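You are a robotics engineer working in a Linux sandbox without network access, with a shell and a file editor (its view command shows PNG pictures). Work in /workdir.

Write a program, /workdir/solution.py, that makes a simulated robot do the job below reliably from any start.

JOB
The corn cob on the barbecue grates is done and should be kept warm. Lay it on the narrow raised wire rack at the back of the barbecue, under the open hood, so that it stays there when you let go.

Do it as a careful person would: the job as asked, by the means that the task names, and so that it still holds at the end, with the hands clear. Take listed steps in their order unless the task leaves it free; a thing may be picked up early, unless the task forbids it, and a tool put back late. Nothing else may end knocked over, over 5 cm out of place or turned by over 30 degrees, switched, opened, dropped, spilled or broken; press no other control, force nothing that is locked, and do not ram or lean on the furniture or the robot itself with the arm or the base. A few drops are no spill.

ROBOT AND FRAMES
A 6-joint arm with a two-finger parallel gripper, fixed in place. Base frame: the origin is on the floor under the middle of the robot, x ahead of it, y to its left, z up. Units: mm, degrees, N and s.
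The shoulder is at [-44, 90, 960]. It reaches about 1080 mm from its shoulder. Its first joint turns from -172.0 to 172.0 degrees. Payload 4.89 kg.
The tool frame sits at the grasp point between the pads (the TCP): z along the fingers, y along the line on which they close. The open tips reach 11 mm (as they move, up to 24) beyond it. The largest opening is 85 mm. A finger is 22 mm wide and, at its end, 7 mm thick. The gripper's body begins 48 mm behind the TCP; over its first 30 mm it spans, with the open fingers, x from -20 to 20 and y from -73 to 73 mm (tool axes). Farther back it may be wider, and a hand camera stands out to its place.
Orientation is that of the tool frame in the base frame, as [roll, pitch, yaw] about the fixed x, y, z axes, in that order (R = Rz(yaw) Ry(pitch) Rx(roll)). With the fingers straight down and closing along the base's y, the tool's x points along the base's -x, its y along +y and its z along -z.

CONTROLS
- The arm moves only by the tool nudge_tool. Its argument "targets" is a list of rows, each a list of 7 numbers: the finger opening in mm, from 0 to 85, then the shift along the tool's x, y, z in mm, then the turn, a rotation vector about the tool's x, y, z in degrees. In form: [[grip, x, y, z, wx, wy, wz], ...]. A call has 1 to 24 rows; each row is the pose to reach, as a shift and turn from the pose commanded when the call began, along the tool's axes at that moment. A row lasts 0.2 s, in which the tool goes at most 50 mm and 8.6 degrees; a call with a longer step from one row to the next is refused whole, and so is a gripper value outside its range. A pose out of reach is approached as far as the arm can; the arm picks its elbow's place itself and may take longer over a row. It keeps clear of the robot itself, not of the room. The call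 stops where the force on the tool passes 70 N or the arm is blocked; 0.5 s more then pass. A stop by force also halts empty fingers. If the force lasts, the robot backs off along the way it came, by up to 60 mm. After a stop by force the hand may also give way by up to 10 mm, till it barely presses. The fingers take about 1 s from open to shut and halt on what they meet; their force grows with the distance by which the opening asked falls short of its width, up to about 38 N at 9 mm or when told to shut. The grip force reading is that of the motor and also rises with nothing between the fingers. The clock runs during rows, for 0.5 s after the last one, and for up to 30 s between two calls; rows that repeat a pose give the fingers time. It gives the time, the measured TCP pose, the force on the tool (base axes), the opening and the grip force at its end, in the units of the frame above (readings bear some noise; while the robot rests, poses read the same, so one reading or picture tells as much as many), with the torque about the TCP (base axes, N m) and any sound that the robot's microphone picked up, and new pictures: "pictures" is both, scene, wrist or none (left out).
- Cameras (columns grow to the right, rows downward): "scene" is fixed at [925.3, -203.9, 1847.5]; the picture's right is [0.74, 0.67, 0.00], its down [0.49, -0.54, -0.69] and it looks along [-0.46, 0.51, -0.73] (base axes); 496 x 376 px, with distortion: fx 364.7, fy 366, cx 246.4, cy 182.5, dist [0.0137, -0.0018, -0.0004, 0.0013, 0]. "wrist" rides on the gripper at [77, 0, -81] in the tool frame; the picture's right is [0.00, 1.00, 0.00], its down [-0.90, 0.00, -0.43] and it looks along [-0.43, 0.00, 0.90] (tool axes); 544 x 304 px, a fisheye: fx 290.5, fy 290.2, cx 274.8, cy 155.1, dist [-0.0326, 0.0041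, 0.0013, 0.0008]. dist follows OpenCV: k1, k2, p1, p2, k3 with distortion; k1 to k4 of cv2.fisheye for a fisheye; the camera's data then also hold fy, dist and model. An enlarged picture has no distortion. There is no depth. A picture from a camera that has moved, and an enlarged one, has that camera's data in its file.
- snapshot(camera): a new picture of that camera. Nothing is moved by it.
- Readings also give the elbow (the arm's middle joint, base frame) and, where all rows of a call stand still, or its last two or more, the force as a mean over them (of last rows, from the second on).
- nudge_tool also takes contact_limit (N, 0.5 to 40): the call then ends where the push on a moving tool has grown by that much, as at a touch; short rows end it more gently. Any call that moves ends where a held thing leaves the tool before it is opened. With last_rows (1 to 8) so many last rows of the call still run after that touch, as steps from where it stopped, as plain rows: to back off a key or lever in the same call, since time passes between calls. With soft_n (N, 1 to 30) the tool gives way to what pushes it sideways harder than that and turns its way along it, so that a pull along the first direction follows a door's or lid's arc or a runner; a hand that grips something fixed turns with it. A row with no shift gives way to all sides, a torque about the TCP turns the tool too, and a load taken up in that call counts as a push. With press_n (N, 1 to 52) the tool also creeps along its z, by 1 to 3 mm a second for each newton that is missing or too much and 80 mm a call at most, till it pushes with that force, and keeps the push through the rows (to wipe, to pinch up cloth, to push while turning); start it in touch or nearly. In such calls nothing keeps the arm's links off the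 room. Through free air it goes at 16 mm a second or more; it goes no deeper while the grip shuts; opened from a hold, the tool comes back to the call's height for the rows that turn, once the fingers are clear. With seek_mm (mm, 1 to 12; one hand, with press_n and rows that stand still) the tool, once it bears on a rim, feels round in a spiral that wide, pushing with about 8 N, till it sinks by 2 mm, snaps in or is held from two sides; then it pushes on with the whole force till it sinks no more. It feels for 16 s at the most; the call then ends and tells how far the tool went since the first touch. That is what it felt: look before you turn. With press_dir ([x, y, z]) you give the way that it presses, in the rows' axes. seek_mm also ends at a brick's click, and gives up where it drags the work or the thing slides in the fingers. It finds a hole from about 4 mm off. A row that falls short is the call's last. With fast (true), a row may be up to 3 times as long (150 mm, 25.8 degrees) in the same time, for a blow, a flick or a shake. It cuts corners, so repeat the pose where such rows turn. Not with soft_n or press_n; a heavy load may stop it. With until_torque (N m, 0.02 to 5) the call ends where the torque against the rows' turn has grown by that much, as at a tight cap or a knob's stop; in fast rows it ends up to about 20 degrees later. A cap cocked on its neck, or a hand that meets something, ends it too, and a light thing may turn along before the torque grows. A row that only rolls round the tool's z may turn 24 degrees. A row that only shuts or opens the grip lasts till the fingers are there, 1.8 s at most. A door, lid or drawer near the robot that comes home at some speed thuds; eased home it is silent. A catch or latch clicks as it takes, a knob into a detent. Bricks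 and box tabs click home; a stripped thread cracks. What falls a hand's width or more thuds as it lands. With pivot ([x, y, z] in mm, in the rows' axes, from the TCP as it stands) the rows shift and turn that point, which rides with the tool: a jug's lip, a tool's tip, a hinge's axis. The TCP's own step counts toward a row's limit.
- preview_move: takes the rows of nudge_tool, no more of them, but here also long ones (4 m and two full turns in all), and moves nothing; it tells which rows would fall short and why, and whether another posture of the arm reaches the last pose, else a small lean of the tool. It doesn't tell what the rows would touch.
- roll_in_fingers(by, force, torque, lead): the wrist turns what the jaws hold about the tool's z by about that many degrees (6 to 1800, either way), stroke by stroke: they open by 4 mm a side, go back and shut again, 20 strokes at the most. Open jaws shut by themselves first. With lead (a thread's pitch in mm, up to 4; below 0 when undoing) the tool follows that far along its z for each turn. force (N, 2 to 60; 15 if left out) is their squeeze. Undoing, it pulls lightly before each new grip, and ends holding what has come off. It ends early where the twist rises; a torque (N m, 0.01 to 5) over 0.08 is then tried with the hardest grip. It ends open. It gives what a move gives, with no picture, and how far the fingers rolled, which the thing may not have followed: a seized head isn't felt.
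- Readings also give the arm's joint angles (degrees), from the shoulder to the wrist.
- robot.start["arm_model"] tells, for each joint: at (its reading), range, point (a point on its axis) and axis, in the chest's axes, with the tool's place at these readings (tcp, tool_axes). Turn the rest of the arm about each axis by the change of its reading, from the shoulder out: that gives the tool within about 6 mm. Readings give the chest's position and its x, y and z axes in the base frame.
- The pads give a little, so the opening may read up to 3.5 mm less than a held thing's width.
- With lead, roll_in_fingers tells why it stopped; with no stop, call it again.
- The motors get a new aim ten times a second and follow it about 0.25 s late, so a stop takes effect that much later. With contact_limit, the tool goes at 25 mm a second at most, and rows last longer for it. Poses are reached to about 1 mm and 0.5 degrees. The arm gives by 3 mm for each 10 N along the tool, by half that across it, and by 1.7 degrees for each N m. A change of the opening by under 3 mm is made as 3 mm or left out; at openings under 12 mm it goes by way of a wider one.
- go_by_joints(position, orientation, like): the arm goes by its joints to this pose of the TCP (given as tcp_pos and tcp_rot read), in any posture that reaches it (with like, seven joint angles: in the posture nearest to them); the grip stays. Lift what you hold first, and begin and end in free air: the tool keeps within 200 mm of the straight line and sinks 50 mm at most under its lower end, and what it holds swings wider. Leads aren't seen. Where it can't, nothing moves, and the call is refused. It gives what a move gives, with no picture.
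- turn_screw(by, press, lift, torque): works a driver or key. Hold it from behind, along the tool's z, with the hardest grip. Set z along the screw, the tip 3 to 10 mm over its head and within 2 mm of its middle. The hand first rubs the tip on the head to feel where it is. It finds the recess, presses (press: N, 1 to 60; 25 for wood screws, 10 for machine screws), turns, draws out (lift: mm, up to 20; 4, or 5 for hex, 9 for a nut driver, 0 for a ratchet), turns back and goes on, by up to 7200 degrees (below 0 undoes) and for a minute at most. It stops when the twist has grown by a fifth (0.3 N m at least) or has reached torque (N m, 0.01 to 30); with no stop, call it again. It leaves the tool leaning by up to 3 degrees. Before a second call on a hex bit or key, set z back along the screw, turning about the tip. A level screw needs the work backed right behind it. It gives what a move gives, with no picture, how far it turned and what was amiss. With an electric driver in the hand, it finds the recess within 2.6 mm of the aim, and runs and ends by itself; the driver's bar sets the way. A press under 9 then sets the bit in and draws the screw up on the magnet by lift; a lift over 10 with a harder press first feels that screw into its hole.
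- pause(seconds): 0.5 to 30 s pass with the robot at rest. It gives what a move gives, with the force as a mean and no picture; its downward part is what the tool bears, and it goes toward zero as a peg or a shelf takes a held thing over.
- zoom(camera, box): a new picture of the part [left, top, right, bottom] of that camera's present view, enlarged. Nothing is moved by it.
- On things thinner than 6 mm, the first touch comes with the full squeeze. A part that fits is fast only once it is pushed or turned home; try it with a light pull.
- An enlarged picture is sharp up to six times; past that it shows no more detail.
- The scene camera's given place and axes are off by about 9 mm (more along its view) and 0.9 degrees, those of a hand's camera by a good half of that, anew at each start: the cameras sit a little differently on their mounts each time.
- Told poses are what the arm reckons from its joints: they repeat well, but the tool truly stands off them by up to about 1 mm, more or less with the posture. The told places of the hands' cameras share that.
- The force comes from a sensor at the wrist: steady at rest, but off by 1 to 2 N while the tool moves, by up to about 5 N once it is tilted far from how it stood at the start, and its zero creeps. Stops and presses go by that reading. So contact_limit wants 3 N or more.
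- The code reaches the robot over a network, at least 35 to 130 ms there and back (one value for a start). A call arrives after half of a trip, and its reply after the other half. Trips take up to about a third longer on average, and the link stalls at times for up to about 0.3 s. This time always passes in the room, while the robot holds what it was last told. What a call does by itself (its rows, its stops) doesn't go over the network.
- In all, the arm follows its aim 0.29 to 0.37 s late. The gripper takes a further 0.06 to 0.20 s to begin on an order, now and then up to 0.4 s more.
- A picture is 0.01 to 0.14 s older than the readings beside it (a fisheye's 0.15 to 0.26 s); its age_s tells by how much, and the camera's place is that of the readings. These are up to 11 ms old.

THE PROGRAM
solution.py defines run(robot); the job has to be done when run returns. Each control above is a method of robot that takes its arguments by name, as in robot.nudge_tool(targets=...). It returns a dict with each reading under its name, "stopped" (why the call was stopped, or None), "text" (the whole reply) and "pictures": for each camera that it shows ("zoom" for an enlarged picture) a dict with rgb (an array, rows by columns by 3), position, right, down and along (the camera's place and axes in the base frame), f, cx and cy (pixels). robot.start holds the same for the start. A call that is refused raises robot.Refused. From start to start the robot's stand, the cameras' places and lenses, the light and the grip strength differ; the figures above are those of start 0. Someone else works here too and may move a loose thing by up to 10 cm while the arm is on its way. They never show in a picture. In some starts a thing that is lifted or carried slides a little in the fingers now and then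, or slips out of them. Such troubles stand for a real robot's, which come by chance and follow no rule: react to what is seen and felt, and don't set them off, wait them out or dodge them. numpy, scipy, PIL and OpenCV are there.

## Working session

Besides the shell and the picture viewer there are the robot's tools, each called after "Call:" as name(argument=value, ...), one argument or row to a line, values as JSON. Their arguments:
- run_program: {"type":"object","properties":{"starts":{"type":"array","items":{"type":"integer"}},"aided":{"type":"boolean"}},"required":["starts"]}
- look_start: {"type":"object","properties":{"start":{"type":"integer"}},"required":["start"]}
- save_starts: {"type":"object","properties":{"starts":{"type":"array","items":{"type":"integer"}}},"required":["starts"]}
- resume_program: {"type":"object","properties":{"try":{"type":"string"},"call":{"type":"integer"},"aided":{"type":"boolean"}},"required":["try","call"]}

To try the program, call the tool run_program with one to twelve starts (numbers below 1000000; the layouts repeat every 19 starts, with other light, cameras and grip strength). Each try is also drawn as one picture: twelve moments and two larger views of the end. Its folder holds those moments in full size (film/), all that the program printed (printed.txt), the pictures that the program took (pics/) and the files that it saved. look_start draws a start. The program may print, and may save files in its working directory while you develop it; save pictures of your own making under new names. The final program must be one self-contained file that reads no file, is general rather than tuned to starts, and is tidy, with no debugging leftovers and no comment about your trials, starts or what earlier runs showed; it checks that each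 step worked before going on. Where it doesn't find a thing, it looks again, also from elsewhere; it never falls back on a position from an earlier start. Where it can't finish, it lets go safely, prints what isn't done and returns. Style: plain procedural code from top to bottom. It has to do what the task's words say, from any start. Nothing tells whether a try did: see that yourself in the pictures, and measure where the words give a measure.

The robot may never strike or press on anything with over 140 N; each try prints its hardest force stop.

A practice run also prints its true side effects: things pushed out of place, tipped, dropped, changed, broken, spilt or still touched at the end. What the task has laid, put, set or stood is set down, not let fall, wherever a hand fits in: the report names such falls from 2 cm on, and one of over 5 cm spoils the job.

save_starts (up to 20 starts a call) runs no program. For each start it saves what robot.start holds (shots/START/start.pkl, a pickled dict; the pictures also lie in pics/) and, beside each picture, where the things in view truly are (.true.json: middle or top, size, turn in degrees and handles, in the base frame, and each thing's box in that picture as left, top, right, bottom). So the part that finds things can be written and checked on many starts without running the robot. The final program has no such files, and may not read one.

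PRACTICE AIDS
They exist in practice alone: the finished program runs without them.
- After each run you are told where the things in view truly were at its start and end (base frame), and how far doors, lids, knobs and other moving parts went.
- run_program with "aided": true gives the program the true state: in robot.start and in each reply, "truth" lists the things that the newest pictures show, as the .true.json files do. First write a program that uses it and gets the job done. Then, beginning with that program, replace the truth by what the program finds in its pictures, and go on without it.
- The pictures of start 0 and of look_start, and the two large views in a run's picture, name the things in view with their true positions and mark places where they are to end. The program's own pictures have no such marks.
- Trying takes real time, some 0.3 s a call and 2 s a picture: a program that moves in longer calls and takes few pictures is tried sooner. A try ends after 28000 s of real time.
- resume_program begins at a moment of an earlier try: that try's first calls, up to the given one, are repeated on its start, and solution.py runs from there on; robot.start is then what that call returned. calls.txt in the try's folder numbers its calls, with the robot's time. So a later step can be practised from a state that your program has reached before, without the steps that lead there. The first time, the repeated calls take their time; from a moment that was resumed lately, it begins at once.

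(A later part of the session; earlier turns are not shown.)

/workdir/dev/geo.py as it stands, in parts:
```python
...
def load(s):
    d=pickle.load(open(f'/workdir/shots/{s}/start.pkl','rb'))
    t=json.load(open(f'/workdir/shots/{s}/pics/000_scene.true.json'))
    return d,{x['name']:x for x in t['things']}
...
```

Call:
run_program(
  starts=[1,2,3,4,5,6,8,9,10,12,14,16],
  aided=true,
)

```text
start 1: the program ran to its end; ended at 50 s after 43 calls; force stops 0; side effects: none; picture: runs/006_start1/film.png
truly, at the start (base frame, mm): corn cob middle [786.0, 89.0, 960.0], turned -33.0 degrees; warming rack middle [759.0, 629.0, 1185.0], turned -45.0 degrees
truly, at the end (base frame, mm): corn cob middle [741.0, 584.0, 1205.0], turned -46.0 degrees; warming rack middle [759.0, 629.0, 1185.0], turned -45.0 degrees; grill hood middle [810.0, 677.0, 1358.0], turned to 95.0 degrees (shut 0.0, open 95.0); smoker lid middle [691.0, 417.0, 949.0], turned -45.0 degrees; grill grate middle [533.0, 575.0, 925.0], turned -45.0 degrees; smoker box middle [691.0, 417.0, 903.0], turned -45.0 degrees; grill grate middle [813.0, 295.0, 925.0], turned -45.0 degrees
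truly, parts that move: grill hood turns from 0 (shut) to 95 (open) degrees: 95 at the start, 95 to 95 on the way, 95 at the end; left igniter button slides from 0 (shut) to 5 (open) mm: -0 at the start, -0 to -0 on the way, -0 at the end; right rear burner knob turns from 0 (shut) to 180 (open) degrees: 0 at the start, 0 to 0 on the way, 0 at the end; fourth burner knob turns from 0 (shut) to 180 (open) degrees: 0 at the start, 0 to 0 on the way, 0 at the end; third burner knob turns from 0 (shut) to 180 (open) degrees: 0 at the start, 0 to 0 on the way, 0 at the end; right igniter button slides from 0 (shut) to 5 (open) mm: -0 at the start, -0 to -0 on the way, -0 at the end
hover t 4.0 uvz 401 -363 960.0 yaw -33.0 tilt 0 h 51.0 inhand [ -6.   1. 301.] w 85.0 0.1 Fz 0.7 
cob40 t 18.0 uvz 401 -363 960.0 yaw -33.0 tilt 0 h 51.0 inhand [ -0.   1. 170.] w 85.0 0.1 Fz 1.1 
cob0 t 19.9 uvz 401 -363 960.0 yaw -33.0 tilt 0 h 51.0 inhand [ -0.   0. 170.] w 85.0 0.0 Fz 0.8 
cobnear t 21.3 uvz 401 -363 960.0 yaw -33.0 tilt 0 h 51.0 inhand [10.  0. 61.] w 85.0 0.0 Fz 0.6 
shut t 27.5 uvz 401 -363 960.0 yaw -33.0 tilt 0 h 51.0 inhand [10. -0.  6.] w 48.0 32.4 Fz 0.6 
up t 29.1 uvz 400 -363 1019.0 yaw -33.0 tilt 1 h 53.0 inhand [11. -0.  7.] w 48.0 33.0 Fz -2.5 
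mid t 31.2 uvz 289 -248 1043.0 yaw -45.0 tilt 15 h 63.0 inhand [10. -0.  7.] w 48.0 31.9 Fz -1.5 
front t 34.4 uvz 20 -168 1239.0 yaw -46.0 tilt 49 h 75.0 inhand [11.  0.  9.] w 48.0 31.0 Fz -1.9 
near t 37.0 uvz 21 -83 1226.0 yaw -46.0 tilt 49 h 75.0 inhand [11.  0.  9.] w 48.0 31.5 Fz -0.8 
in t 40.0 uvz 19 -52 1217.0 yaw -46.0 tilt 49 h 73.0 inhand [11.  0.  8.] w 48.0 31.7 Fz -1.3 
touch t 42.3 uvz 18 -49 1209.0 yaw -46.0 tilt 49 h 73.0 inhand [11.  1.  9.] w 48.0 30.7 Fz -1.0 stopped in row 8: the force on the tool changed by as much as was aske
open t 43.5 uvz 19 -45 1205.0 yaw -46.0 tilt 34 h 76.0 inhand [11.  1. 16.] w 56.2 0.1 Fz 3.7 
back t 48.1 uvz 19 -45 1205.0 yaw -46.0 tilt 34 h 76.0 inhand [ 11.  58. 112.] w 84.6 0.0 Fz 1.3 
back2 t 49.7 uvz 19 -45 1205.0 yaw -46.0 tilt 34 h 76.0 inhand [ 10.   3. 196.] w 84.6 0.1 Fz 0.7 
scene t 49.7 uvz 19 -45 1205.0 yaw -46.0 tilt 34 h 76.0 inhand [ 10.   3. 196.] w 84.6 0.1 Fz 0.7

start 2: the program ran to its end; ended at 47 s after 43 calls; force stops 0; side effects: none; picture: runs/006_start2/film.png
truly, at the start (base frame, mm): corn cob middle [680.0, 196.0, 960.0], turned -33.0 degrees; warming rack middle [653.0, 735.0, 1185.0], turned -45.0 degrees
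truly, at the end (base frame, mm): corn cob middle [740.0, 580.0, 1205.0], turned -45.0 degrees; warming rack middle [653.0, 735.0, 1185.0], turned -45.0 degrees; smoker lid middle [585.0, 523.0, 949.0], turned -45.0 degrees; grill grate middle [707.0, 402.0, 925.0], turned -45.0 degrees; grill hood middle [704.0, 784.0, 1358.0], turned to 95.0 degrees (shut 0.0, open 95.0); smoker box middle [585.0, 523.0, 903.0], turned -45.0 degrees
truly, parts that move: grill hood turns from 0 (shut) to 95 (open) degrees: 95 at the start, 95 to 95 on the way, 95 at the end; right rear burner knob turns from 0 (shut) to 180 (open) degrees: 0 at the start, 0 to 0 on the way, 0 at the end; fourth burner knob turns from 0 (shut) to 180 (open) degrees: 0 at the start, 0 to 0 on the way, 0 at the end; third burner knob turns from 0 (shut) to 180 (open) degrees: 0 at the start, 0 to 0 on the way, 0 at the end; right igniter button slides from 0 (shut) to 5 (open) mm: -0 at the start, -0 to -0 on the way, -0 at the end
hover t 4.0 uvz 400 -362 960.0 yaw -33.0 tilt 0 h 51.0 inhand [ -1.  -0. 299.] w 85.2 0.1 Fz 0.2 
cob40 t 18.6 uvz 400 -362 960.0 yaw -33.0 tilt 0 h 51.0 inhand [  0.   1. 172.] w 85.2 0.0 Fz -0.8 
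cob0 t 20.5 uvz 400 -362 960.0 yaw -33.0 tilt 0 h 51.0 inhand [ -1.  -0. 170.] w 85.2 0.0 Fz -0.2 
cobnear t 21.8 uvz 400 -362 960.0 yaw -33.0 tilt 0 h 51.0 inhand [10. -1. 61.] w 85.2 0.1 Fz 0.3 
shut t 27.8 uvz 400 -361 960.0 yaw -33.0 tilt 0 h 51.0 inhand [10.  1.  6.] w 48.0 37.2 Fz 1.9 
up t 29.3 uvz 401 -361 1020.0 yaw -33.0 tilt 1 h 53.0 inhand [10.  0.  6.] w 48.0 37.2 Fz -2.7 
mid t 31.2 uvz 290 -249 1044.0 yaw -45.0 tilt 16 h 64.0 inhand [10.  0.  6.] w 48.0 36.9 Fz -2.5 
front t 33.7 uvz 170 -170 1240.0 yaw -45.0 tilt 45 h 74.0 inhand [10.  0.  7.] w 48.0 36.7 Fz -3.5 
near t 35.4 uvz 170 -85 1228.0 yaw -45.0 tilt 46 h 74.0 inhand [10. -0.  7.] w 48.0 36.9 Fz -3.0 
in t 37.5 uvz 171 -52 1218.0 yaw -45.0 tilt 46 h 72.0 inhand [10.  1.  7.] w 48.0 37.1 Fz -3.0 
touch t 39.7 uvz 171 -52 1211.0 yaw -45.0 tilt 46 h 72.0 inhand [10.  0.  6.] w 48.0 37.2 Fz -0.4 stopped in row 8: the force on the tool changed by as much as was aske
open t 40.9 uvz 171 -48 1205.0 yaw -45.0 tilt 34 h 76.0 inhand [10. -2. 14.] w 56.4 0.0 Fz 1.3 
back t 45.2 uvz 171 -48 1205.0 yaw -45.0 tilt 34 h 76.0 inhand [ 10.  56. 110.] w 85.2 0.0 Fz -0.9 
back2 t 46.7 uvz 171 -48 1205.0 yaw -45.0 tilt 34 h 76.0 inhand [  9.   1. 193.] w 85.2 0.0 Fz -1.8 
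scene t 46.7 uvz 171 -48 1205.0 yaw -45.0 tilt 34 h 76.0 inhand [  9.   1. 193.] w 85.2 0.0 Fz -1.8

start 3: the program ran to its end; ended at 48 s after 43 calls; force stops 0; side effects: none; picture: runs/006_start3/film.png
truly, at the start (base frame, mm): corn cob middle [609.0, 54.0, 960.0], turned -33.0 degrees; warming rack middle [583.0, 593.0, 1185.0], turned -45.0 degrees; thermometer needle middle [554.0, 579.0, 1520.0], turned to -108.0 degrees (shut -125.0, open 125.0)
truly, at the end (base frame, mm): corn cob middle [634.0, 475.0, 1205.0], turned -45.0 degrees; warming rack middle [583.0, 593.0, 1185.0], turned -45.0 degrees; grill hood middle [634.0, 642.0, 1358.0], turned to 95.0 degrees (shut 0.0, open 95.0); smoker lid middle [514.0, 382.0, 949.0], turned -45.0 degrees; thermometer needle middle [554.0, 579.0, 1520.0], turned to -108.0 degrees (shut -125.0, open 125.0); grill grate middle [636.0, 260.0, 925.0], turned -45.0 degrees; smoker box middle [514.0, 382.0, 903.0], turned -45.0 degrees; grill grate middle [356.0, 540.0, 925.0], turned -45.0 degrees
truly, parts that move: thermometer needle turns from -125 (shut) to 125 (open) degrees: -108 at the start, -108 to -108 on the way, -108 at the end; grill hood turns from 0 (shut) to 95 (open) degrees: 95 at the start, 95 to 95 on the way, 95 at the end; right igniter button slides from 0 (shut) to 5 (open) mm: -0 at the start, -0 to -0 on the way, -0 at the end; right rear burner knob turns from 0 (shut) to 180 (open) degrees: 0 at the start, 0 to 0 on the way, 0 at the end; fourth burner knob turns from 0 (shut) to 180 (open) degrees: 0 at the start, 0 to 0 on the way, 0 at the end; third burner knob turns from 0 (shut) to 180 (open) degrees: 0 at the start, 0 to 0 on the way, 0 at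 the end
hover t 2.5 uvz 400 -363 960.0 yaw -33.0 tilt 0 h 51.0 inhand [ -1.   2. 299.] w 85.2 0.0 Fz -0.2 
cob40 t 17.2 uvz 400 -363 960.0 yaw -33.0 tilt 0 h 51.0 inhand [  1.   1. 170.] w 85.2 0.1 Fz 0.3 
cob0 t 19.3 uvz 400 -363 960.0 yaw -33.0 tilt 0 h 51.0 inhand [ -1.   0. 170.] w 85.2 0.0 Fz -0.2 
cobnear t 20.8 uvz 400 -363 960.0 yaw -33.0 tilt 0 h 51.0 inhand [10. -1. 61.] w 85.2 0.0 Fz 0.5 
shut t 27.1 uvz 400 -363 960.0 yaw -33.0 tilt 0 h 51.0 inhand [10. -0.  7.] w 48.5 34.4 Fz 0.6 
up t 28.6 uvz 399 -363 1019.0 yaw -33.0 tilt 1 h 52.0 inhand [10. -0.  7.] w 48.5 34.2 Fz -2.4 
mid t 30.8 uvz 290 -247 1043.0 yaw -45.0 tilt 15 h 64.0 inhand [10.  0.  8.] w 48.5 34.1 Fz -2.6 
front t 33.5 uvz 120 -170 1240.0 yaw -45.0 tilt 45 h 73.0 inhand [10. -0.  7.] w 48.5 34.0 Fz -2.9 
near t 35.4 uvz 119 -83 1227.0 yaw -45.0 tilt 45 h 73.0 inhand [10.  0.  8.] w 48.5 33.8 Fz -1.5 
in t 37.7 uvz 119 -52 1218.0 yaw -45.0 tilt 45 h 74.0 inhand [10.  1.  8.] w 48.5 33.6 Fz -2.4 
touch t 40.2 uvz 120 -52 1210.0 yaw -45.0 tilt 45 h 73.0 inhand [10. -0.  7.] w 48.5 34.0 Fz -1.7 stopped in row 8: the force on the tool changed by as much as was aske
open t 41.7 uvz 120 -47 1205.0 yaw -45.0 tilt 34 h 76.0 inhand [10. -2. 15.] w 57.1 0.0 Fz 2.1 
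back t 46.4 uvz 120 -47 1205.0 yaw -45.0 tilt 34 h 76.0 inhand [  9.  55. 110.] w 85.2 0.1 Fz 0.7 
back2 t 48.1 uvz 120 -47 1205.0 yaw -45.0 tilt 34 h 76.0 inhand [ 10.   2. 194.] w 85.2 0.1 Fz 0.0 
scene t 48.1 uvz 120 -47 1205.0 yaw -45.0 tilt 34 h 76.0 inhand [ 10.   2. 194.] w 85.2 0.1 Fz 0.0

start 4: the program ran to its end; ended at 47 s after 43 calls; force stops 0; side effects: none; picture: runs/006_start4/film.png
truly, at the start (base frame, mm): corn cob middle [609.0, 195.0, 960.0], turned -33.0 degrees; warming rack middle [582.0, 735.0, 1185.0], turned -45.0 degrees
truly, at the end (base frame, mm): corn cob middle [704.0, 544.0, 1205.0], turned -45.0 degrees; warming rack middle [582.0, 735.0, 1185.0], turned -45.0 degrees; grill grate middle [636.0, 402.0, 925.0], turned -45.0 degrees; smoker lid middle [514.0, 523.0, 949.0], turned -45.0 degrees; grill hood middle [633.0, 784.0, 1358.0], turned to 95.0 degrees (shut 0.0, open 95.0); smoker box middle [514.0, 523.0, 903.0], turned -45.0 degrees
truly, parts that move: grill hood turns from 0 (shut) to 95 (open) degrees: 95 at the start, 95 to 95 on the way, 95 at the end; fourth burner knob turns from 0 (shut) to 180 (open) degrees: 0 at the start, 0 to 0 on the way, 0 at the end; third burner knob turns from 0 (shut) to 180 (open) degrees: 0 at the start, 0 to 0 on the way, 0 at the end; right igniter button slides from 0 (shut) to 5 (open) mm: -0 at the start, -0 to -0 on the way, -0 at the end; right rear burner knob turns from 0 (shut) to 180 (open) degrees: 0 at the start, 0 to 0 on the way, 0 at the end
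hover t 2.7 uvz 401 -363 960.0 yaw -33.0 tilt 0 h 51.0 inhand [ -2.   1. 300.] w 85.3 0.1 Fz -0.7 
cob40 t 16.4 uvz 401 -363 960.0 yaw -33.0 tilt 0 h 51.0 inhand [ -1.   1. 172.] w 85.3 0.2 Fz 1.6 
cob0 t 18.6 uvz 401 -363 960.0 yaw -33.0 tilt 0 h 51.0 inhand [  1.   1. 169.] w 85.3 0.1 Fz 0.2 
cobnear t 20.0 uvz 401 -363 960.0 yaw -33.0 tilt 0 h 51.0 inhand [ 9. -0. 61.] w 85.3 0.1 Fz 1.2 
shut t 26.4 uvz 401 -363 960.0 yaw -33.0 tilt 0 h 51.0 inhand [10. -1.  6.] w 48.4 35.1 Fz 1.2 
up t 27.9 uvz 401 -363 1019.0 yaw -32.0 tilt 1 h 54.0 inhand [10. -0.  7.] w 48.0 35.4 Fz -2.0 
mid t 29.9 uvz 290 -247 1044.0 yaw -45.0 tilt 15 h 63.0 inhand [10.  0.  7.] w 48.0 35.4 Fz -1.1 
front t 32.4 uvz 221 -170 1239.0 yaw -45.0 tilt 45 h 73.0 inhand [10. -1.  7.] w 48.0 35.4 Fz -2.1 
near t 34.2 uvz 220 -84 1228.0 yaw -45.0 tilt 45 h 74.0 inhand [10.  0.  7.] w 48.0 35.1 Fz -0.7 
in t 36.4 uvz 221 -54 1218.0 yaw -45.0 tilt 45 h 74.0 inhand [11. -0.  7.] w 48.0 35.6 Fz -0.3 
touch t 38.8 uvz 221 -52 1211.0 yaw -45.0 tilt 45 h 73.0 inhand [10.  0.  6.] w 48.0 35.0 Fz -1.1 stopped in row 9: the force on the tool changed by as much as was aske
open t 40.3 uvz 221 -49 1205.0 yaw -45.0 tilt 32 h 75.0 inhand [ 9. -2. 14.] w 56.0 0.1 Fz 3.4 
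back t 45.1 uvz 221 -49 1205.0 yaw -45.0 tilt 34 h 76.0 inhand [ 10.  55. 109.] w 85.3 0.0 Fz 1.1 
back2 t 46.7 uvz 221 -49 1205.0 yaw -45.0 tilt 34 h 76.0 inhand [  9.   1. 193.] w 85.3 0.0 Fz 0.3 
scene t 46.7 uvz 221 -49 1205.0 yaw -45.0 tilt 34 h 76.0 inhand [  9.   1. 193.] w 85.3 0.0 Fz 0.3

start 5: the program ran to its end; ended at 51 s after 43 calls; force stops 0; side effects: none; picture: runs/006_start5/film.png
truly, at the start (base frame, mm): corn cob middle [680.0, 125.0, 960.0], turned -33.0 degrees; warming rack middle [653.0, 664.0, 1185.0], turned -45.0 degrees
truly, at the end (base frame, mm): corn cob middle [705.0, 546.0, 1205.0], turned -46.0 degrees; warming rack middle [653.0, 664.0, 1185.0], turned -45.0 degrees; grill hood middle [704.0, 713.0, 1358.0], turned to 95.0 degrees (shut 0.0, open 95.0); smoker lid middle [585.0, 453.0, 949.0], turned -45.0 degrees; grill grate middle [707.0, 331.0, 925.0], turned -45.0 degrees; smoker box middle [585.0, 453.0, 903.0], turned -45.0 degrees; grill grate middle [426.0, 611.0, 925.0], turned -45.0 degrees
truly, parts that move: grill hood turns from 0 (shut) to 95 (open) degrees: 95 at the start, 95 to 95 on the way, 95 at the end; right igniter button slides from 0 (shut) to 5 (open) mm: -0 at the start, -0 to -0 on the way, -0 at the end; right rear burner knob turns from 0 (shut) to 180 (open) degrees: 0 at the start, 0 to 0 on the way, 0 at the end; fourth burner knob turns from 0 (shut) to 180 (open) degrees: 0 at the start, 0 to 0 on the way, 0 at the end; third burner knob turns from 0 (shut) to 180 (open) degrees: 0 at the start, 0 to 0 on the way, 0 at the end
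hover t 3.5 uvz 400 -362 960.0 yaw -33.0 tilt 0 h 51.0 inhand [ -1.   1. 301.] w 85.2 0.1 Fz 0.1 
cob40 t 19.4 uvz 400 -362 960.0 yaw -33.0 tilt 0 h 51.0 inhand [  0.   1. 171.] w 85.2 0.0 Fz 1.0 
cob0 t 21.6 uvz 400 -362 960.0 yaw -33.0 tilt 0 h 51.0 inhand [ -0.  -0. 170.] w 85.2 0.2 Fz -0.3 
cobnear t 23.1 uvz 400 -362 960.0 yaw -33.0 tilt 0 h 51.0 inhand [ 9.  0. 61.] w 85.2 0.0 Fz 0.4 
shut t 29.5 uvz 400 -362 960.0 yaw -33.0 tilt 0 h 51.0 inhand [10. -0.  6.] w 48.4 42.5 Fz 0.5 
up t 31.2 uvz 400 -362 1019.0 yaw -33.0 tilt 0 h 51.0 inhand [10.  0.  7.] w 48.4 42.8 Fz -2.6 
mid t 33.3 uvz 290 -247 1042.0 yaw -46.0 tilt 17 h 65.0 inhand [10.  1.  8.] w 48.0 42.0 Fz -1.8 
front t 36.0 uvz 120 -168 1240.0 yaw -46.0 tilt 47 h 74.0 inhand [10.  0.  8.] w 48.0 42.2 Fz -1.2 
near t 37.9 uvz 120 -84 1226.0 yaw -45.0 tilt 47 h 73.0 inhand [10. -0.  7.] w 48.0 41.9 Fz -0.9 
in t 40.2 uvz 120 -52 1218.0 yaw -45.0 tilt 48 h 73.0 inhand [11.  0.  8.] w 48.0 42.2 Fz -1.4 
touch t 42.7 uvz 120 -51 1210.0 yaw -45.0 tilt 48 h 72.0 inhand [10.  0.  8.] w 48.0 41.7 Fz -0.9 stopped in row 9: the force on the tool changed by as much as was aske
open t 44.2 uvz 120 -47 1205.0 yaw -46.0 tilt 34 h 76.0 inhand [10. -1. 16.] w 56.8 0.1 Fz 4.0 
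back t 48.9 uvz 120 -47 1205.0 yaw -46.0 tilt 34 h 76.0 inhand [ 10.  57. 111.] w 85.2 0.0 Fz 0.8 
back2 t 50.6 uvz 120 -47 1205.0 yaw -46.0 tilt 34 h 76.0 inhand [ 10.   1. 195.] w 85.2 0.1 Fz 2.2 
scene t 50.6 uvz 120 -47 1205.0 yaw -46.0 tilt 34 h 76.0 inhand [ 10.   1. 195.] w 85.2 0.1 Fz 2.2

start 6: the program ran to its end; ended at 45 s after 43 calls; force stops 0; side effects: none; picture: runs/006_start6/film.png
truly, at the start (base frame, mm): corn cob middle [644.0, 89.0, 960.0], turned -33.0 degrees; warming rack middle [618.0, 629.0, 1185.0], turned -45.0 degrees
truly, at the end (base frame, mm): corn cob middle [670.0, 509.0, 1205.0], turned -45.0 degrees; warming rack middle [618.0, 629.0, 1185.0], turned -45.0 degrees; grill hood middle [669.0, 678.0, 1358.0], turned to 95.0 degrees (shut 0.0, open 95.0); smoker lid middle [549.0, 417.0, 949.0], turned -45.0 degrees; grill grate middle [671.0, 295.0, 925.0], turned -45.0 degrees; smoker box middle [549.0, 417.0, 903.0], turned -45.0 degrees; grill grate middle [391.0, 575.0, 925.0], turned -45.0 degrees
truly, parts that move: grill hood turns from 0 (shut) to 95 (open) degrees: 95 at the start, 95 to 95 on the way, 95 at the end; fourth burner knob turns from 0 (shut) to 180 (open) degrees: 0 at the start, 0 to 0 on the way, 0 at the end; third burner knob turns from 0 (shut) to 180 (open) degrees: 0 at the start, 0 to 0 on the way, 0 at the end; right igniter button slides from 0 (shut) to 5 (open) mm: -0 at the start, -0 to -0 on the way, -0 at the end; right rear burner knob turns from 0 (shut) to 180 (open) degrees: 0 at the start, 0 to 0 on the way, 0 at the end
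hover t 2.5 uvz 400 -363 960.0 yaw -33.0 tilt 0 h 51.0 inhand [ -1.   0. 300.] w 85.3 0.0 Fz -0.1 
cob40 t 15.7 uvz 400 -363 960.0 yaw -33.0 tilt 0 h 51.0 inhand [ -0.   1. 170.] w 85.3 0.1 Fz -2.3 
cob0 t 17.6 uvz 400 -363 960.0 yaw -33.0 tilt 0 h 51.0 inhand [  0.  -1. 170.] w 85.3 0.0 Fz -0.4 
cobnear t 19.0 uvz 400 -363 960.0 yaw -33.0 tilt 0 h 51.0 inhand [ 9.  1. 61.] w 85.3 0.0 Fz -0.6 
shut t 25.0 uvz 400 -363 960.0 yaw -33.0 tilt 0 h 51.0 inhand [ 9. -1.  6.] w 48.3 37.2 Fz 0.1 
up t 26.6 uvz 402 -363 1020.0 yaw -33.0 tilt 1 h 54.0 inhand [ 9. -0.  6.] w 48.3 37.8 Fz -2.7 
mid t 28.5 uvz 290 -247 1045.0 yaw -45.0 tilt 15 h 63.0 inhand [10.  0.  6.] w 48.3 37.2 Fz -3.6 
front t 31.1 uvz 120 -168 1240.0 yaw -45.0 tilt 45 h 73.0 inhand [9. 1. 7.] w 48.3 37.0 Fz -4.9 
near t 32.8 uvz 121 -84 1228.0 yaw -45.0 tilt 45 h 73.0 inhand [10.  1.  7.] w 48.3 37.5 Fz -5.4 
in t 34.9 uvz 120 -52 1218.0 yaw -45.0 tilt 45 h 73.0 inhand [10.  0.  7.] w 48.3 37.4 Fz -5.2 
touch t 37.1 uvz 121 -52 1210.0 yaw -45.0 tilt 45 h 73.0 inhand [9. 0. 7.] w 48.3 37.6 Fz -4.7 stopped in row 8: the force on the tool changed by as much as was aske
open t 38.5 uvz 122 -48 1205.0 yaw -45.0 tilt 34 h 76.0 inhand [ 8. -1. 14.] w 56.4 0.1 Fz 0.1 
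back t 42.9 uvz 122 -48 1205.0 yaw -45.0 tilt 34 h 76.0 inhand [  9.  56. 111.] w 85.3 0.1 Fz -2.7 
back2 t 44.4 uvz 122 -48 1205.0 yaw -45.0 tilt 34 h 76.0 inhand [  9.   1. 193.] w 85.3 0.0 Fz -4.0 
scene t 44.4 uvz 122 -48 1205.0 yaw -45.0 tilt 34 h 76.0 inhand [  9.   1. 193.] w 85.3 0.0 Fz -4.0

start 8: the program ran to its end; ended at 51 s after 43 calls; force stops 0; side effects: none; picture: runs/006_start8/film.png
truly, at the start (base frame, mm): corn cob middle [786.0, 89.0, 960.0], turned -33.0 degrees; warming rack middle [759.0, 629.0, 1185.0], turned -45.0 degrees
truly, at the end (base frame, mm): corn cob middle [739.0, 581.0, 1205.0], turned -44.0 degrees; warming rack middle [759.0, 629.0, 1185.0], turned -45.0 degrees; grill hood middle [810.0, 678.0, 1358.0], turned to 95.0 degrees (shut 0.0, open 95.0); smoker lid middle [691.0, 417.0, 949.0], turned -45.0 degrees; grill grate middle [533.0, 575.0, 925.0], turned -45.0 degrees; smoker box middle [691.0, 417.0, 903.0], turned -45.0 degrees; grill grate middle [813.0, 296.0, 925.0], turned -45.0 degrees
truly, parts that move: grill hood turns from 0 (shut) to 95 (open) degrees: 95 at the start, 95 to 95 on the way, 95 at the end; right rear burner knob turns from 0 (shut) to 180 (open) degrees: 0 at the start, 0 to 0 on the way, 0 at the end; fourth burner knob turns from 0 (shut) to 180 (open) degrees: 0 at the start, 0 to 0 on the way, 0 at the end; third burner knob turns from 0 (shut) to 180 (open) degrees: 0 at the start, 0 to 0 on the way, 0 at the end; right igniter button slides from 0 (shut) to 5 (open) mm: -0 at the start, -0 to -0 on the way, -0 at the end
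hover t 3.0 uvz 401 -363 960.0 yaw -33.0 tilt 0 h 51.0 inhand [ -4.   4. 301.] w 85.1 0.0 Fz 0.2 
cob40 t 18.2 uvz 401 -363 960.0 yaw -33.0 tilt 0 h 51.0 inhand [ -0.  -0. 171.] w 85.1 0.0 Fz 0.1 
cob0 t 20.4 uvz 401 -363 960.0 yaw -33.0 tilt 0 h 51.0 inhand [ -0.   1. 170.] w 85.1 0.1 Fz 0.3 
cobnear t 21.9 uvz 401 -363 960.0 yaw -33.0 tilt 0 h 51.0 inhand [10. -1. 60.] w 85.1 0.1 Fz 0.1 
shut t 28.5 uvz 400 -362 960.0 yaw -33.0 tilt 0 h 51.0 inhand [11.  1.  6.] w 48.4 35.8 Fz 0.6 
up t 30.3 uvz 400 -362 1020.0 yaw -33.0 tilt 1 h 53.0 inhand [11.  1.  6.] w 48.4 36.6 Fz -2.3 
mid t 32.5 uvz 288 -249 1043.0 yaw -45.0 tilt 15 h 63.0 inhand [11.  0.  7.] w 48.4 35.9 Fz -2.2 
front t 35.8 uvz 19 -169 1240.0 yaw -45.0 tilt 45 h 73.0 inhand [12.  1.  6.] w 48.4 35.9 Fz -2.2 
near t 37.8 uvz 19 -84 1229.0 yaw -45.0 tilt 45 h 73.0 inhand [11.  1.  6.] w 48.4 36.1 Fz -2.8 
in t 40.1 uvz 20 -52 1219.0 yaw -45.0 tilt 45 h 75.0 inhand [11.  1.  7.] w 48.4 35.6 Fz -2.6 
touch t 42.8 uvz 19 -52 1210.0 yaw -45.0 tilt 45 h 75.0 inhand [12.  0.  7.] w 48.4 35.8 Fz -1.9 stopped in row 9: the force on the tool changed by as much as was aske
open t 44.1 uvz 20 -48 1205.0 yaw -44.0 tilt 34 h 76.0 inhand [11. -1. 14.] w 57.2 0.1 Fz 2.0 
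back t 48.6 uvz 20 -48 1205.0 yaw -44.0 tilt 34 h 76.0 inhand [ 11.  56. 110.] w 85.1 0.0 Fz -0.3 
back2 t 50.4 uvz 20 -48 1205.0 yaw -44.0 tilt 34 h 76.0 inhand [ 10.   2. 193.] w 85.1 0.0 Fz -0.3 
scene t 50.4 uvz 20 -48 1205.0 yaw -44.0 tilt 34 h 76.0 inhand [ 10.   2. 193.] w 85.1 0.0 Fz -0.3

start 9: the program ran to its end; ended at 46 s after 43 calls; force stops 0; side effects: none; picture: runs/006_start9/film.png
truly, at the start (base frame, mm): corn cob middle [680.0, 195.0, 960.0], turned -33.0 degrees; warming rack middle [653.0, 735.0, 1185.0], turned -45.0 degrees
truly, at the end (base frame, mm): corn cob middle [739.0, 578.0, 1205.0], turned -46.0 degrees; warming rack middle [653.0, 735.0, 1185.0], turned -45.0 degrees; smoker lid middle [585.0, 523.0, 949.0], turned -45.0 degrees; grill grate middle [707.0, 401.0, 925.0], turned -45.0 degrees; grill hood middle [704.0, 784.0, 1358.0], turned to 95.0 degrees (shut 0.0, open 95.0); smoker box middle [585.0, 523.0, 903.0], turned -45.0 degrees
truly, parts that move: grill hood turns from 0 (shut) to 95 (open) degrees: 95 at the start, 95 to 95 on the way, 95 at the end; right rear burner knob turns from 0 (shut) to 180 (open) degrees: 0 at the start, 0 to 0 on the way, 0 at the end; fourth burner knob turns from 0 (shut) to 180 (open) degrees: 0 at the start, 0 to 0 on the way, 0 at the end; third burner knob turns from 0 (shut) to 180 (open) degrees: 0 at the start, 0 to 0 on the way, 0 at the end; right igniter button slides from 0 (shut) to 5 (open) mm: -0 at the start, -0 to -0 on the way, -0 at the end
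hover t 2.3 uvz 401 -363 960.0 yaw -33.0 tilt 0 h 51.0 inhand [ -2.  -1. 300.] w 85.0 0.0 Fz 0.3 
cob40 t 16.2 uvz 401 -363 960.0 yaw -33.0 tilt 0 h 51.0 inhand [ -2.   2. 171.] w 85.0 0.0 Fz -0.7 
cob0 t 18.1 uvz 401 -363 960.0 yaw -33.0 tilt 0 h 51.0 inhand [  1.   1. 170.] w 85.0 0.0 Fz -0.1 
cobnear t 20.3 uvz 401 -363 960.0 yaw -33.0 tilt 0 h 51.0 inhand [ 9. -0. 62.] w 85.0 0.0 Fz 0.5 
shut t 26.4 uvz 400 -362 960.0 yaw -33.0 tilt 0 h 51.0 inhand [10.  0.  6.] w 48.3 31.4 Fz 0.7 
up t 28.0 uvz 401 -363 1019.0 yaw -33.0 tilt 1 h 53.0 inhand [10. -0.  7.] w 48.3 31.6 Fz -2.2 
mid t 29.9 uvz 289 -248 1043.0 yaw -45.0 tilt 15 h 62.0 inhand [10. -0.  8.] w 48.3 31.3 Fz -2.7 
front t 32.2 uvz 170 -170 1239.0 yaw -45.0 tilt 44 h 74.0 inhand [10. -1.  7.] w 48.3 31.1 Fz -3.5 
near t 34.0 uvz 170 -86 1226.0 yaw -45.0 tilt 45 h 72.0 inhand [10. -1.  7.] w 48.3 31.4 Fz -3.2 
in t 36.0 uvz 171 -54 1217.0 yaw -45.0 tilt 45 h 73.0 inhand [10. -1.  7.] w 48.3 31.4 Fz -3.2 
touch t 38.1 uvz 171 -52 1212.0 yaw -45.0 tilt 45 h 73.0 inhand [10. -1.  7.] w 48.3 31.3 Fz -3.4 stopped in row 7: the force on the tool changed by as much as was aske
open t 39.8 uvz 172 -47 1205.0 yaw -46.0 tilt 29 h 72.0 inhand [ 9. -3. 17.] w 56.3 0.1 Fz 1.7 
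back t 44.2 uvz 172 -50 1205.0 yaw -46.0 tilt 34 h 76.0 inhand [  9.  53. 110.] w 85.0 0.1 Fz -0.8 
back2 t 45.8 uvz 172 -50 1205.0 yaw -46.0 tilt 34 h 76.0 inhand [  9.   0. 192.] w 85.0 0.0 Fz -1.6 
scene t 45.8 uvz 172 -50 1205.0 yaw -46.0 tilt 34 h 76.0 inhand [  9.   0. 192.] w 85.0 0.0 Fz -1.6

start 10: the program ran to its end; ended at 45 s after 43 calls; force stops 0; side effects: none; picture: runs/006_start10/film.png
truly, at the start (base frame, mm): corn cob middle [609.0, 54.0, 960.0], turned -33.0 degrees; warming rack middle [582.0, 593.0, 1185.0], turned -45.0 degrees
truly, at the end (base frame, mm): corn cob middle [633.0, 473.0, 1205.0], turned -46.0 degrees; warming rack middle [582.0, 594.0, 1185.0], turned -45.0 degrees; grill hood middle [633.0, 642.0, 1358.0], turned to 95.0 degrees (shut 0.0, open 95.0); smoker lid middle [514.0, 382.0, 949.0], turned -45.0 degrees; grill grate middle [636.0, 260.0, 925.0], turned -45.0 degrees; smoker box middle [514.0, 382.0, 903.0], turned -45.0 degrees; grill grate middle [356.0, 540.0, 925.0], turned -45.0 degrees
truly, parts that move: grill hood turns from 0 (shut) to 95 (open) degrees: 95 at the start, 95 to 95 on the way, 95 at the end; right rear burner knob turns from 0 (shut) to 180 (open) degrees: 0 at the start, 0 to 0 on the way, 0 at the end; fourth burner knob turns from 0 (shut) to 180 (open) degrees: 0 at the start, 0 to 0 on the way, 0 at the end; third burner knob turns from 0 (shut) to 180 (open) degrees: 0 at the start, 0 to 0 on the way, 0 at the end; right igniter button slides from 0 (shut) to 5 (open) mm: -0 at the start, -0 to -0 on the way, -0 at the end
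hover t 2.1 uvz 400 -362 960.0 yaw -33.0 tilt 0 h 51.0 inhand [ -1.  -1. 300.] w 85.1 0.2 Fz -0.1 
cob40 t 15.7 uvz 400 -362 960.0 yaw -33.0 tilt 0 h 51.0 inhand [  2.   0. 171.] w 85.1 0.0 Fz -0.1 
cob0 t 17.6 uvz 400 -362 960.0 yaw -33.0 tilt 0 h 51.0 inhand [ -0.   1. 170.] w 85.1 0.0 Fz 0.0 
cobnear t 18.9 uvz 400 -362 960.0 yaw -33.0 tilt 0 h 51.0 inhand [10. -0. 61.] w 85.1 0.0 Fz -0.1 
shut t 25.0 uvz 400 -362 960.0 yaw -33.0 tilt 0 h 51.0 inhand [10. -0.  6.] w 48.0 26.9 Fz 0.2 
up t 26.5 uvz 400 -362 1020.0 yaw -33.0 tilt 1 h 53.0 inhand [10. -0.  7.] w 48.0 27.7 Fz -2.6 
mid t 28.5 uvz 291 -248 1043.0 yaw -45.0 tilt 15 h 64.0 inhand [10. -0.  6.] w 48.0 27.3 Fz -2.5 
front t 31.2 uvz 120 -170 1241.0 yaw -45.0 tilt 45 h 73.0 inhand [10.  1.  6.] w 48.0 27.4 Fz -2.6 
near t 33.0 uvz 120 -84 1228.0 yaw -45.0 tilt 45 h 73.0 inhand [11.  1.  7.] w 48.0 27.1 Fz -2.3 
in t 35.1 uvz 121 -53 1218.0 yaw -45.0 tilt 45 h 73.0 inhand [10.  0.  7.] w 48.0 27.0 Fz -2.2 
touch t 37.5 uvz 121 -52 1211.0 yaw -45.0 tilt 45 h 73.0 inhand [10.  1.  6.] w 48.0 27.7 Fz -2.2 stopped in row 9: the force on the tool changed by as much as was aske
open t 38.6 uvz 121 -47 1205.0 yaw -46.0 tilt 32 h 74.0 inhand [10. -2. 15.] w 56.3 0.0 Fz 2.5 
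back t 43.1 uvz 121 -49 1205.0 yaw -46.0 tilt 34 h 76.0 inhand [  9.  55. 109.] w 85.1 0.0 Fz 0.1 
back2 t 44.7 uvz 121 -49 1205.0 yaw -46.0 tilt 34 h 76.0 inhand [ 10.   1. 192.] w 85.1 0.1 Fz -0.2 
scene t 44.7 uvz 121 -49 1205.0 yaw -46.0 tilt 34 h 76.0 inhand [ 10.   1. 192.] w 85.1 0.1 Fz -0.2

start 12: the program ran to its end; ended at 44 s after 43 calls; force stops 0; side effects: none; picture: runs/006_start12/film.png
truly, at the start (base frame, mm): corn cob middle [680.0, 125.0, 960.0], turned -33.0 degrees; warming rack middle [653.0, 664.0, 1185.0], turned -45.0 degrees
truly, at the end (base frame, mm): corn cob middle [704.0, 544.0, 1205.0], turned -46.0 degrees; warming rack middle [653.0, 664.0, 1185.0], turned -45.0 degrees; grill hood middle [704.0, 713.0, 1358.0], turned to 95.0 degrees (shut 0.0, open 95.0); smoker lid middle [585.0, 453.0, 949.0], turned -45.0 degrees; grill grate middle [707.0, 331.0, 925.0], turned -45.0 degrees; smoker box middle [585.0, 453.0, 903.0], turned -45.0 degrees; grill grate middle [426.0, 611.0, 925.0], turned -45.0 degrees
truly, parts that move: grill hood turns from 0 (shut) to 95 (open) degrees: 95 at the start, 95 to 95 on the way, 95 at the end; right rear burner knob turns from 0 (shut) to 180 (open) degrees: 0 at the start, 0 to 0 on the way, 0 at the end; fourth burner knob turns from 0 (shut) to 180 (open) degrees: 0 at the start, 0 to 0 on the way, 0 at the end; third burner knob turns from 0 (shut) to 180 (open) degrees: 0 at the start, 0 to 0 on the way, 0 at the end; right igniter button slides from 0 (shut) to 5 (open) mm: -0 at the start, -0 to -0 on the way, -0 at the end
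hover t 2.8 uvz 400 -362 960.0 yaw -33.0 tilt 0 h 51.0 inhand [ -0.   1. 300.] w 85.3 0.1 Fz -0.2 
cob40 t 16.0 uvz 400 -362 960.0 yaw -33.0 tilt 0 h 51.0 inhand [ -2.   2. 171.] w 85.3 0.1 Fz -1.5 
cob0 t 17.9 uvz 400 -362 960.0 yaw -33.0 tilt 0 h 51.0 inhand [  1.  -1. 170.] w 85.3 0.0 Fz 0.0 
cobnear t 19.2 uvz 400 -362 960.0 yaw -33.0 tilt 0 h 51.0 inhand [10.  0. 61.] w 85.3 0.0 Fz 0.1 
shut t 25.2 uvz 400 -362 960.0 yaw -33.0 tilt 0 h 51.0 inhand [10.  1.  7.] w 48.2 20.7 Fz -0.1 
up t 26.6 uvz 401 -361 1019.0 yaw -33.0 tilt 1 h 51.0 inhand [9. 0. 7.] w 48.2 20.8 Fz -1.9 
mid t 28.5 uvz 291 -248 1043.0 yaw -45.0 tilt 15 h 63.0 inhand [ 9. -0.  7.] w 48.2 20.5 Fz -2.4 
front t 31.0 uvz 121 -169 1240.0 yaw -45.0 tilt 45 h 73.0 inhand [10.  0.  7.] w 48.2 20.4 Fz -3.3 
near t 32.7 uvz 120 -84 1228.0 yaw -45.0 tilt 45 h 72.0 inhand [10.  0.  7.] w 48.2 21.1 Fz -3.5 
in t 34.7 uvz 120 -54 1217.0 yaw -45.0 tilt 45 h 72.0 inhand [10. -0.  7.] w 48.2 20.4 Fz -3.1 
touch t 36.7 uvz 121 -52 1210.0 yaw -45.0 tilt 45 h 73.0 inhand [ 9. -0.  7.] w 48.2 20.8 Fz -2.2 stopped in row 7: the force on the tool changed by as much as was aske
open t 38.0 uvz 121 -49 1205.0 yaw -46.0 tilt 34 h 76.0 inhand [ 9. -3. 14.] w 56.5 0.0 Fz 2.6 
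back t 42.4 uvz 121 -49 1205.0 yaw -46.0 tilt 34 h 76.0 inhand [ 10.  55. 110.] w 85.3 0.1 Fz -0.9 
back2 t 43.9 uvz 121 -49 1205.0 yaw -46.0 tilt 34 h 76.0 inhand [  9.   1. 192.] w 85.3 0.0 Fz -1.7 
scene t 43.9 uvz 121 -49 1205.0 yaw -46.0 tilt 34 h 76.0 inhand [  9.   1. 192.] w 85.3 0.0 Fz -1.7

start 14: the program ran to its end; ended at 48 s after 43 calls; force stops 0; side effects: none; picture: runs/006_start14/film.png
truly, at the start (base frame, mm): corn cob middle [609.0, 195.0, 960.0], turned -33.0 degrees; warming rack middle [582.0, 735.0, 1185.0], turned -45.0 degrees
truly, at the end (base frame, mm): corn cob middle [705.0, 548.0, 1205.0], turned -45.0 degrees; warming rack middle [582.0, 735.0, 1185.0], turned -45.0 degrees; grill grate middle [636.0, 402.0, 925.0], turned -45.0 degrees; smoker lid middle [514.0, 523.0, 949.0], turned -45.0 degrees; grill hood middle [633.0, 784.0, 1358.0], turned to 95.0 degrees (shut 0.0, open 95.0); smoker box middle [514.0, 523.0, 903.0], turned -45.0 degrees
truly, parts that move: grill hood turns from 0 (shut) to 95 (open) degrees: 95 at the start, 95 to 95 on the way, 95 at the end; right rear burner knob turns from 0 (shut) to 180 (open) degrees: 0 at the start, 0 to 0 on the way, 0 at the end; fourth burner knob turns from 0 (shut) to 180 (open) degrees: 0 at the start, 0 to 0 on the way, 0 at the end; third burner knob turns from 0 (shut) to 180 (open) degrees: 0 at the start, 0 to 0 on the way, 0 at the end; right igniter button slides from 0 (shut) to 5 (open) mm: -0 at the start, -0 to -0 on the way, -0 at the end
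hover t 3.5 uvz 401 -363 960.0 yaw -33.0 tilt 0 h 51.0 inhand [  1.   1. 300.] w 85.2 0.1 Fz -0.1 
cob40 t 17.6 uvz 401 -363 960.0 yaw -33.0 tilt 0 h 51.0 inhand [ -0.  -1. 171.] w 85.2 0.0 Fz 1.9 
cob0 t 19.8 uvz 401 -363 960.0 yaw -33.0 tilt 0 h 51.0 inhand [  1.   0. 170.] w 85.2 0.0 Fz 0.6 
cobnear t 21.3 uvz 401 -363 960.0 yaw -33.0 tilt 0 h 51.0 inhand [10.  1. 61.] w 85.2 0.1 Fz 0.0 
shut t 27.7 uvz 401 -363 960.0 yaw -33.0 tilt 0 h 51.0 inhand [10. -0.  7.] w 48.0 35.0 Fz 0.6 
up t 29.2 uvz 400 -363 1019.0 yaw -33.0 tilt 0 h 53.0 inhand [11.  0.  7.] w 48.0 34.2 Fz -2.6 
mid t 31.3 uvz 289 -247 1042.0 yaw -46.0 tilt 17 h 64.0 inhand [11.  1.  9.] w 48.0 34.7 Fz -2.0 
front t 33.8 uvz 220 -168 1238.0 yaw -45.0 tilt 49 h 75.0 inhand [12. -1.  9.] w 48.0 33.7 Fz -1.5 
near t 35.7 uvz 218 -83 1226.0 yaw -45.0 tilt 50 h 74.0 inhand [12.  0. 10.] w 48.0 33.9 Fz 0.3 
in t 38.0 uvz 219 -51 1216.0 yaw -45.0 tilt 50 h 76.0 inhand [12.  0. 10.] w 48.0 33.9 Fz -1.4 
touch t 40.2 uvz 220 -50 1209.0 yaw -45.0 tilt 49 h 75.0 inhand [11.  0. 10.] w 48.0 33.8 Fz -0.5 stopped in row 8: the force on the tool changed by as much as was aske
open t 41.7 uvz 219 -45 1205.0 yaw -45.0 tilt 34 h 76.0 inhand [12.  0. 17.] w 56.0 0.0 Fz 3.5 
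back t 46.4 uvz 219 -45 1205.0 yaw -45.0 tilt 34 h 76.0 inhand [ 12.  58. 112.] w 84.8 0.0 Fz 1.0 
back2 t 48.1 uvz 219 -45 1205.0 yaw -45.0 tilt 34 h 76.0 inhand [ 12.   1. 196.] w 84.8 0.2 Fz 1.9 
scene t 48.1 uvz 219 -45 1205.0 yaw -45.0 tilt 34 h 76.0 inhand [ 12.   1. 196.] w 84.8 0.2 Fz 1.9

start 16: the program ran to its end; ended at 47 s after 43 calls; force stops 0; side effects: none; picture: runs/006_start16/film.png
truly, at the start (base frame, mm): corn cob middle [644.0, 89.0, 960.0], turned -33.0 degrees; warming rack middle [618.0, 629.0, 1185.0], turned -45.0 degrees
truly, at the end (base frame, mm): corn cob middle [668.0, 509.0, 1205.0], turned -45.0 degrees; warming rack middle [618.0, 629.0, 1185.0], turned -45.0 degrees; grill hood middle [669.0, 678.0, 1358.0], turned to 95.0 degrees (shut 0.0, open 95.0); smoker lid middle [549.0, 417.0, 949.0], turned -45.0 degrees; grill grate middle [671.0, 295.0, 925.0], turned -45.0 degrees; smoker box middle [549.0, 417.0, 903.0], turned -45.0 degrees; grill grate middle [391.0, 575.0, 925.0], turned -45.0 degrees
truly, parts that move: grill hood turns from 0 (shut) to 95 (open) degrees: 95 at the start, 95 to 95 on the way, 95 at the end; right rear burner knob turns from 0 (shut) to 180 (open) degrees: 0 at the start, 0 to 0 on the way, 0 at the end; fourth burner knob turns from 0 (shut) to 180 (open) degrees: 0 at the start, 0 to 0 on the way, 0 at the end; third burner knob turns from 0 (shut) to 180 (open) degrees: 0 at the start, 0 to 0 on the way, 0 at the end; right igniter button slides from 0 (shut) to 5 (open) mm: -0 at the start, -0 to -0 on the way, -0 at the end
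hover t 2.3 uvz 400 -363 960.0 yaw -33.0 tilt 0 h 51.0 inhand [  1.   1. 299.] w 85.1 0.0 Fz -0.5 
cob40 t 17.6 uvz 400 -363 960.0 yaw -33.0 tilt 0 h 51.0 inhand [ -0.   0. 172.] w 85.1 0.0 Fz -1.8 
cob0 t 19.6 uvz 400 -363 960.0 yaw -33.0 tilt 0 h 51.0 inhand [  1.  -0. 170.] w 85.1 0.0 Fz -0.2 
cobnear t 21.0 uvz 400 -363 960.0 yaw -33.0 tilt 0 h 51.0 inhand [10.  0. 61.] w 85.1 0.0 Fz -0.6 
shut t 27.2 uvz 400 -362 960.0 yaw -33.0 tilt 0 h 51.0 inhand [10.  1.  6.] w 48.4 24.0 Fz -0.3 
up t 28.6 uvz 400 -363 1019.0 yaw -33.0 tilt 1 h 55.0 inhand [10.  1.  7.] w 48.4 24.7 Fz -3.1 
mid t 30.6 uvz 290 -247 1043.0 yaw -45.0 tilt 14 h 62.0 inhand [10.  0.  7.] w 48.4 24.0 Fz -3.1 
front t 33.2 uvz 121 -170 1240.0 yaw -45.0 tilt 45 h 73.0 inhand [10. -1.  7.] w 48.4 24.3 Fz -4.8 
near t 35.0 uvz 120 -85 1227.0 yaw -45.0 tilt 44 h 74.0 inhand [10. -0.  7.] w 48.4 24.8 Fz -4.0 
in t 37.1 uvz 121 -53 1217.0 yaw -45.0 tilt 45 h 73.0 inhand [ 9. -1.  7.] w 48.4 24.4 Fz -4.2 
touch t 39.2 uvz 120 -52 1211.0 yaw -45.0 tilt 45 h 72.0 inhand [10. -0.  7.] w 48.4 24.6 Fz -4.1 stopped in row 7: the force on the tool changed by as much as was aske
open t 40.6 uvz 121 -49 1205.0 yaw -45.0 tilt 31 h 74.0 inhand [ 9. -3. 15.] w 56.3 0.0 Fz 0.3 
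back t 45.5 uvz 120 -49 1205.0 yaw -45.0 tilt 34 h 76.0 inhand [ 10.  55. 110.] w 85.1 0.0 Fz -2.1 
back2 t 47.1 uvz 120 -49 1205.0 yaw -45.0 tilt 34 h 76.0 inhand [ 10.  -1. 192.] w 85.1 0.1 Fz -2.6 
scene t 47.1 uvz 120 -49 1205.0 yaw -45.0 tilt 34 h 76.0 inhand [ 10.  -1. 192.] w 85.1 0.1 Fz -2.6
```

```bash
cd /workdir; ls dev runs; cat > dev/mont.py <<'E'
import sys,glob;sys.path.insert(0,'/workdir/dev')
from geo import *
def logs(pat='runs/006_*'):
    for d in sorted(glob.glob('/workdir/'+pat),key=lambda s:int(s.split('start')[-1])):
        o,l=pickle.load(open(d+'/views.pkl','rb'));yield int(d.split('start')[-1]),o,l
def mont(ims,c,name='/workdir/pics/big.png',sc=1):
    ims=[cv2.resize(i,None,fx=sc,fy=sc,interpolation=cv2.INTER_AREA) for i in ims]
    h=max(i.shape[0] for i in ims);w=max(i.shape[1] for i in ims)
    r=(len(ims)+c-1)//c
    o=np.zeros((r*h,c*w,3),np.uint8)
    for k,i in enumerate(ims): o[k//c*h:k//c*h+i.shape[0],k%c*w:k%c*w+i.shape[1]]=i
    Image.fromarray(o).save(name)
if __name__=='__main__':
    L=list(logs())
    mont([l[t]['pic']['rgb'] for s,o,l in L[::2] for t in sys.argv[1:]],len(sys.argv)-1,sc=.6)
E
python3 dev/mont.py rack0 rack1 rack2 rack3 rack4; cp pics/big.png pics/big1.png; python3 dev/mont.py hover cob40 cobnear front back2
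```

```text
dev:
cyl.py
geo.py
head.py
model.py
sheet.py

runs:
002_start1
003_start0
004_start14
005_start0
006_start1
006_start10
006_start12
006_start14
006_start16
006_start2
006_start3
006_start4
006_start5
006_start6
006_start8
006_start9
```

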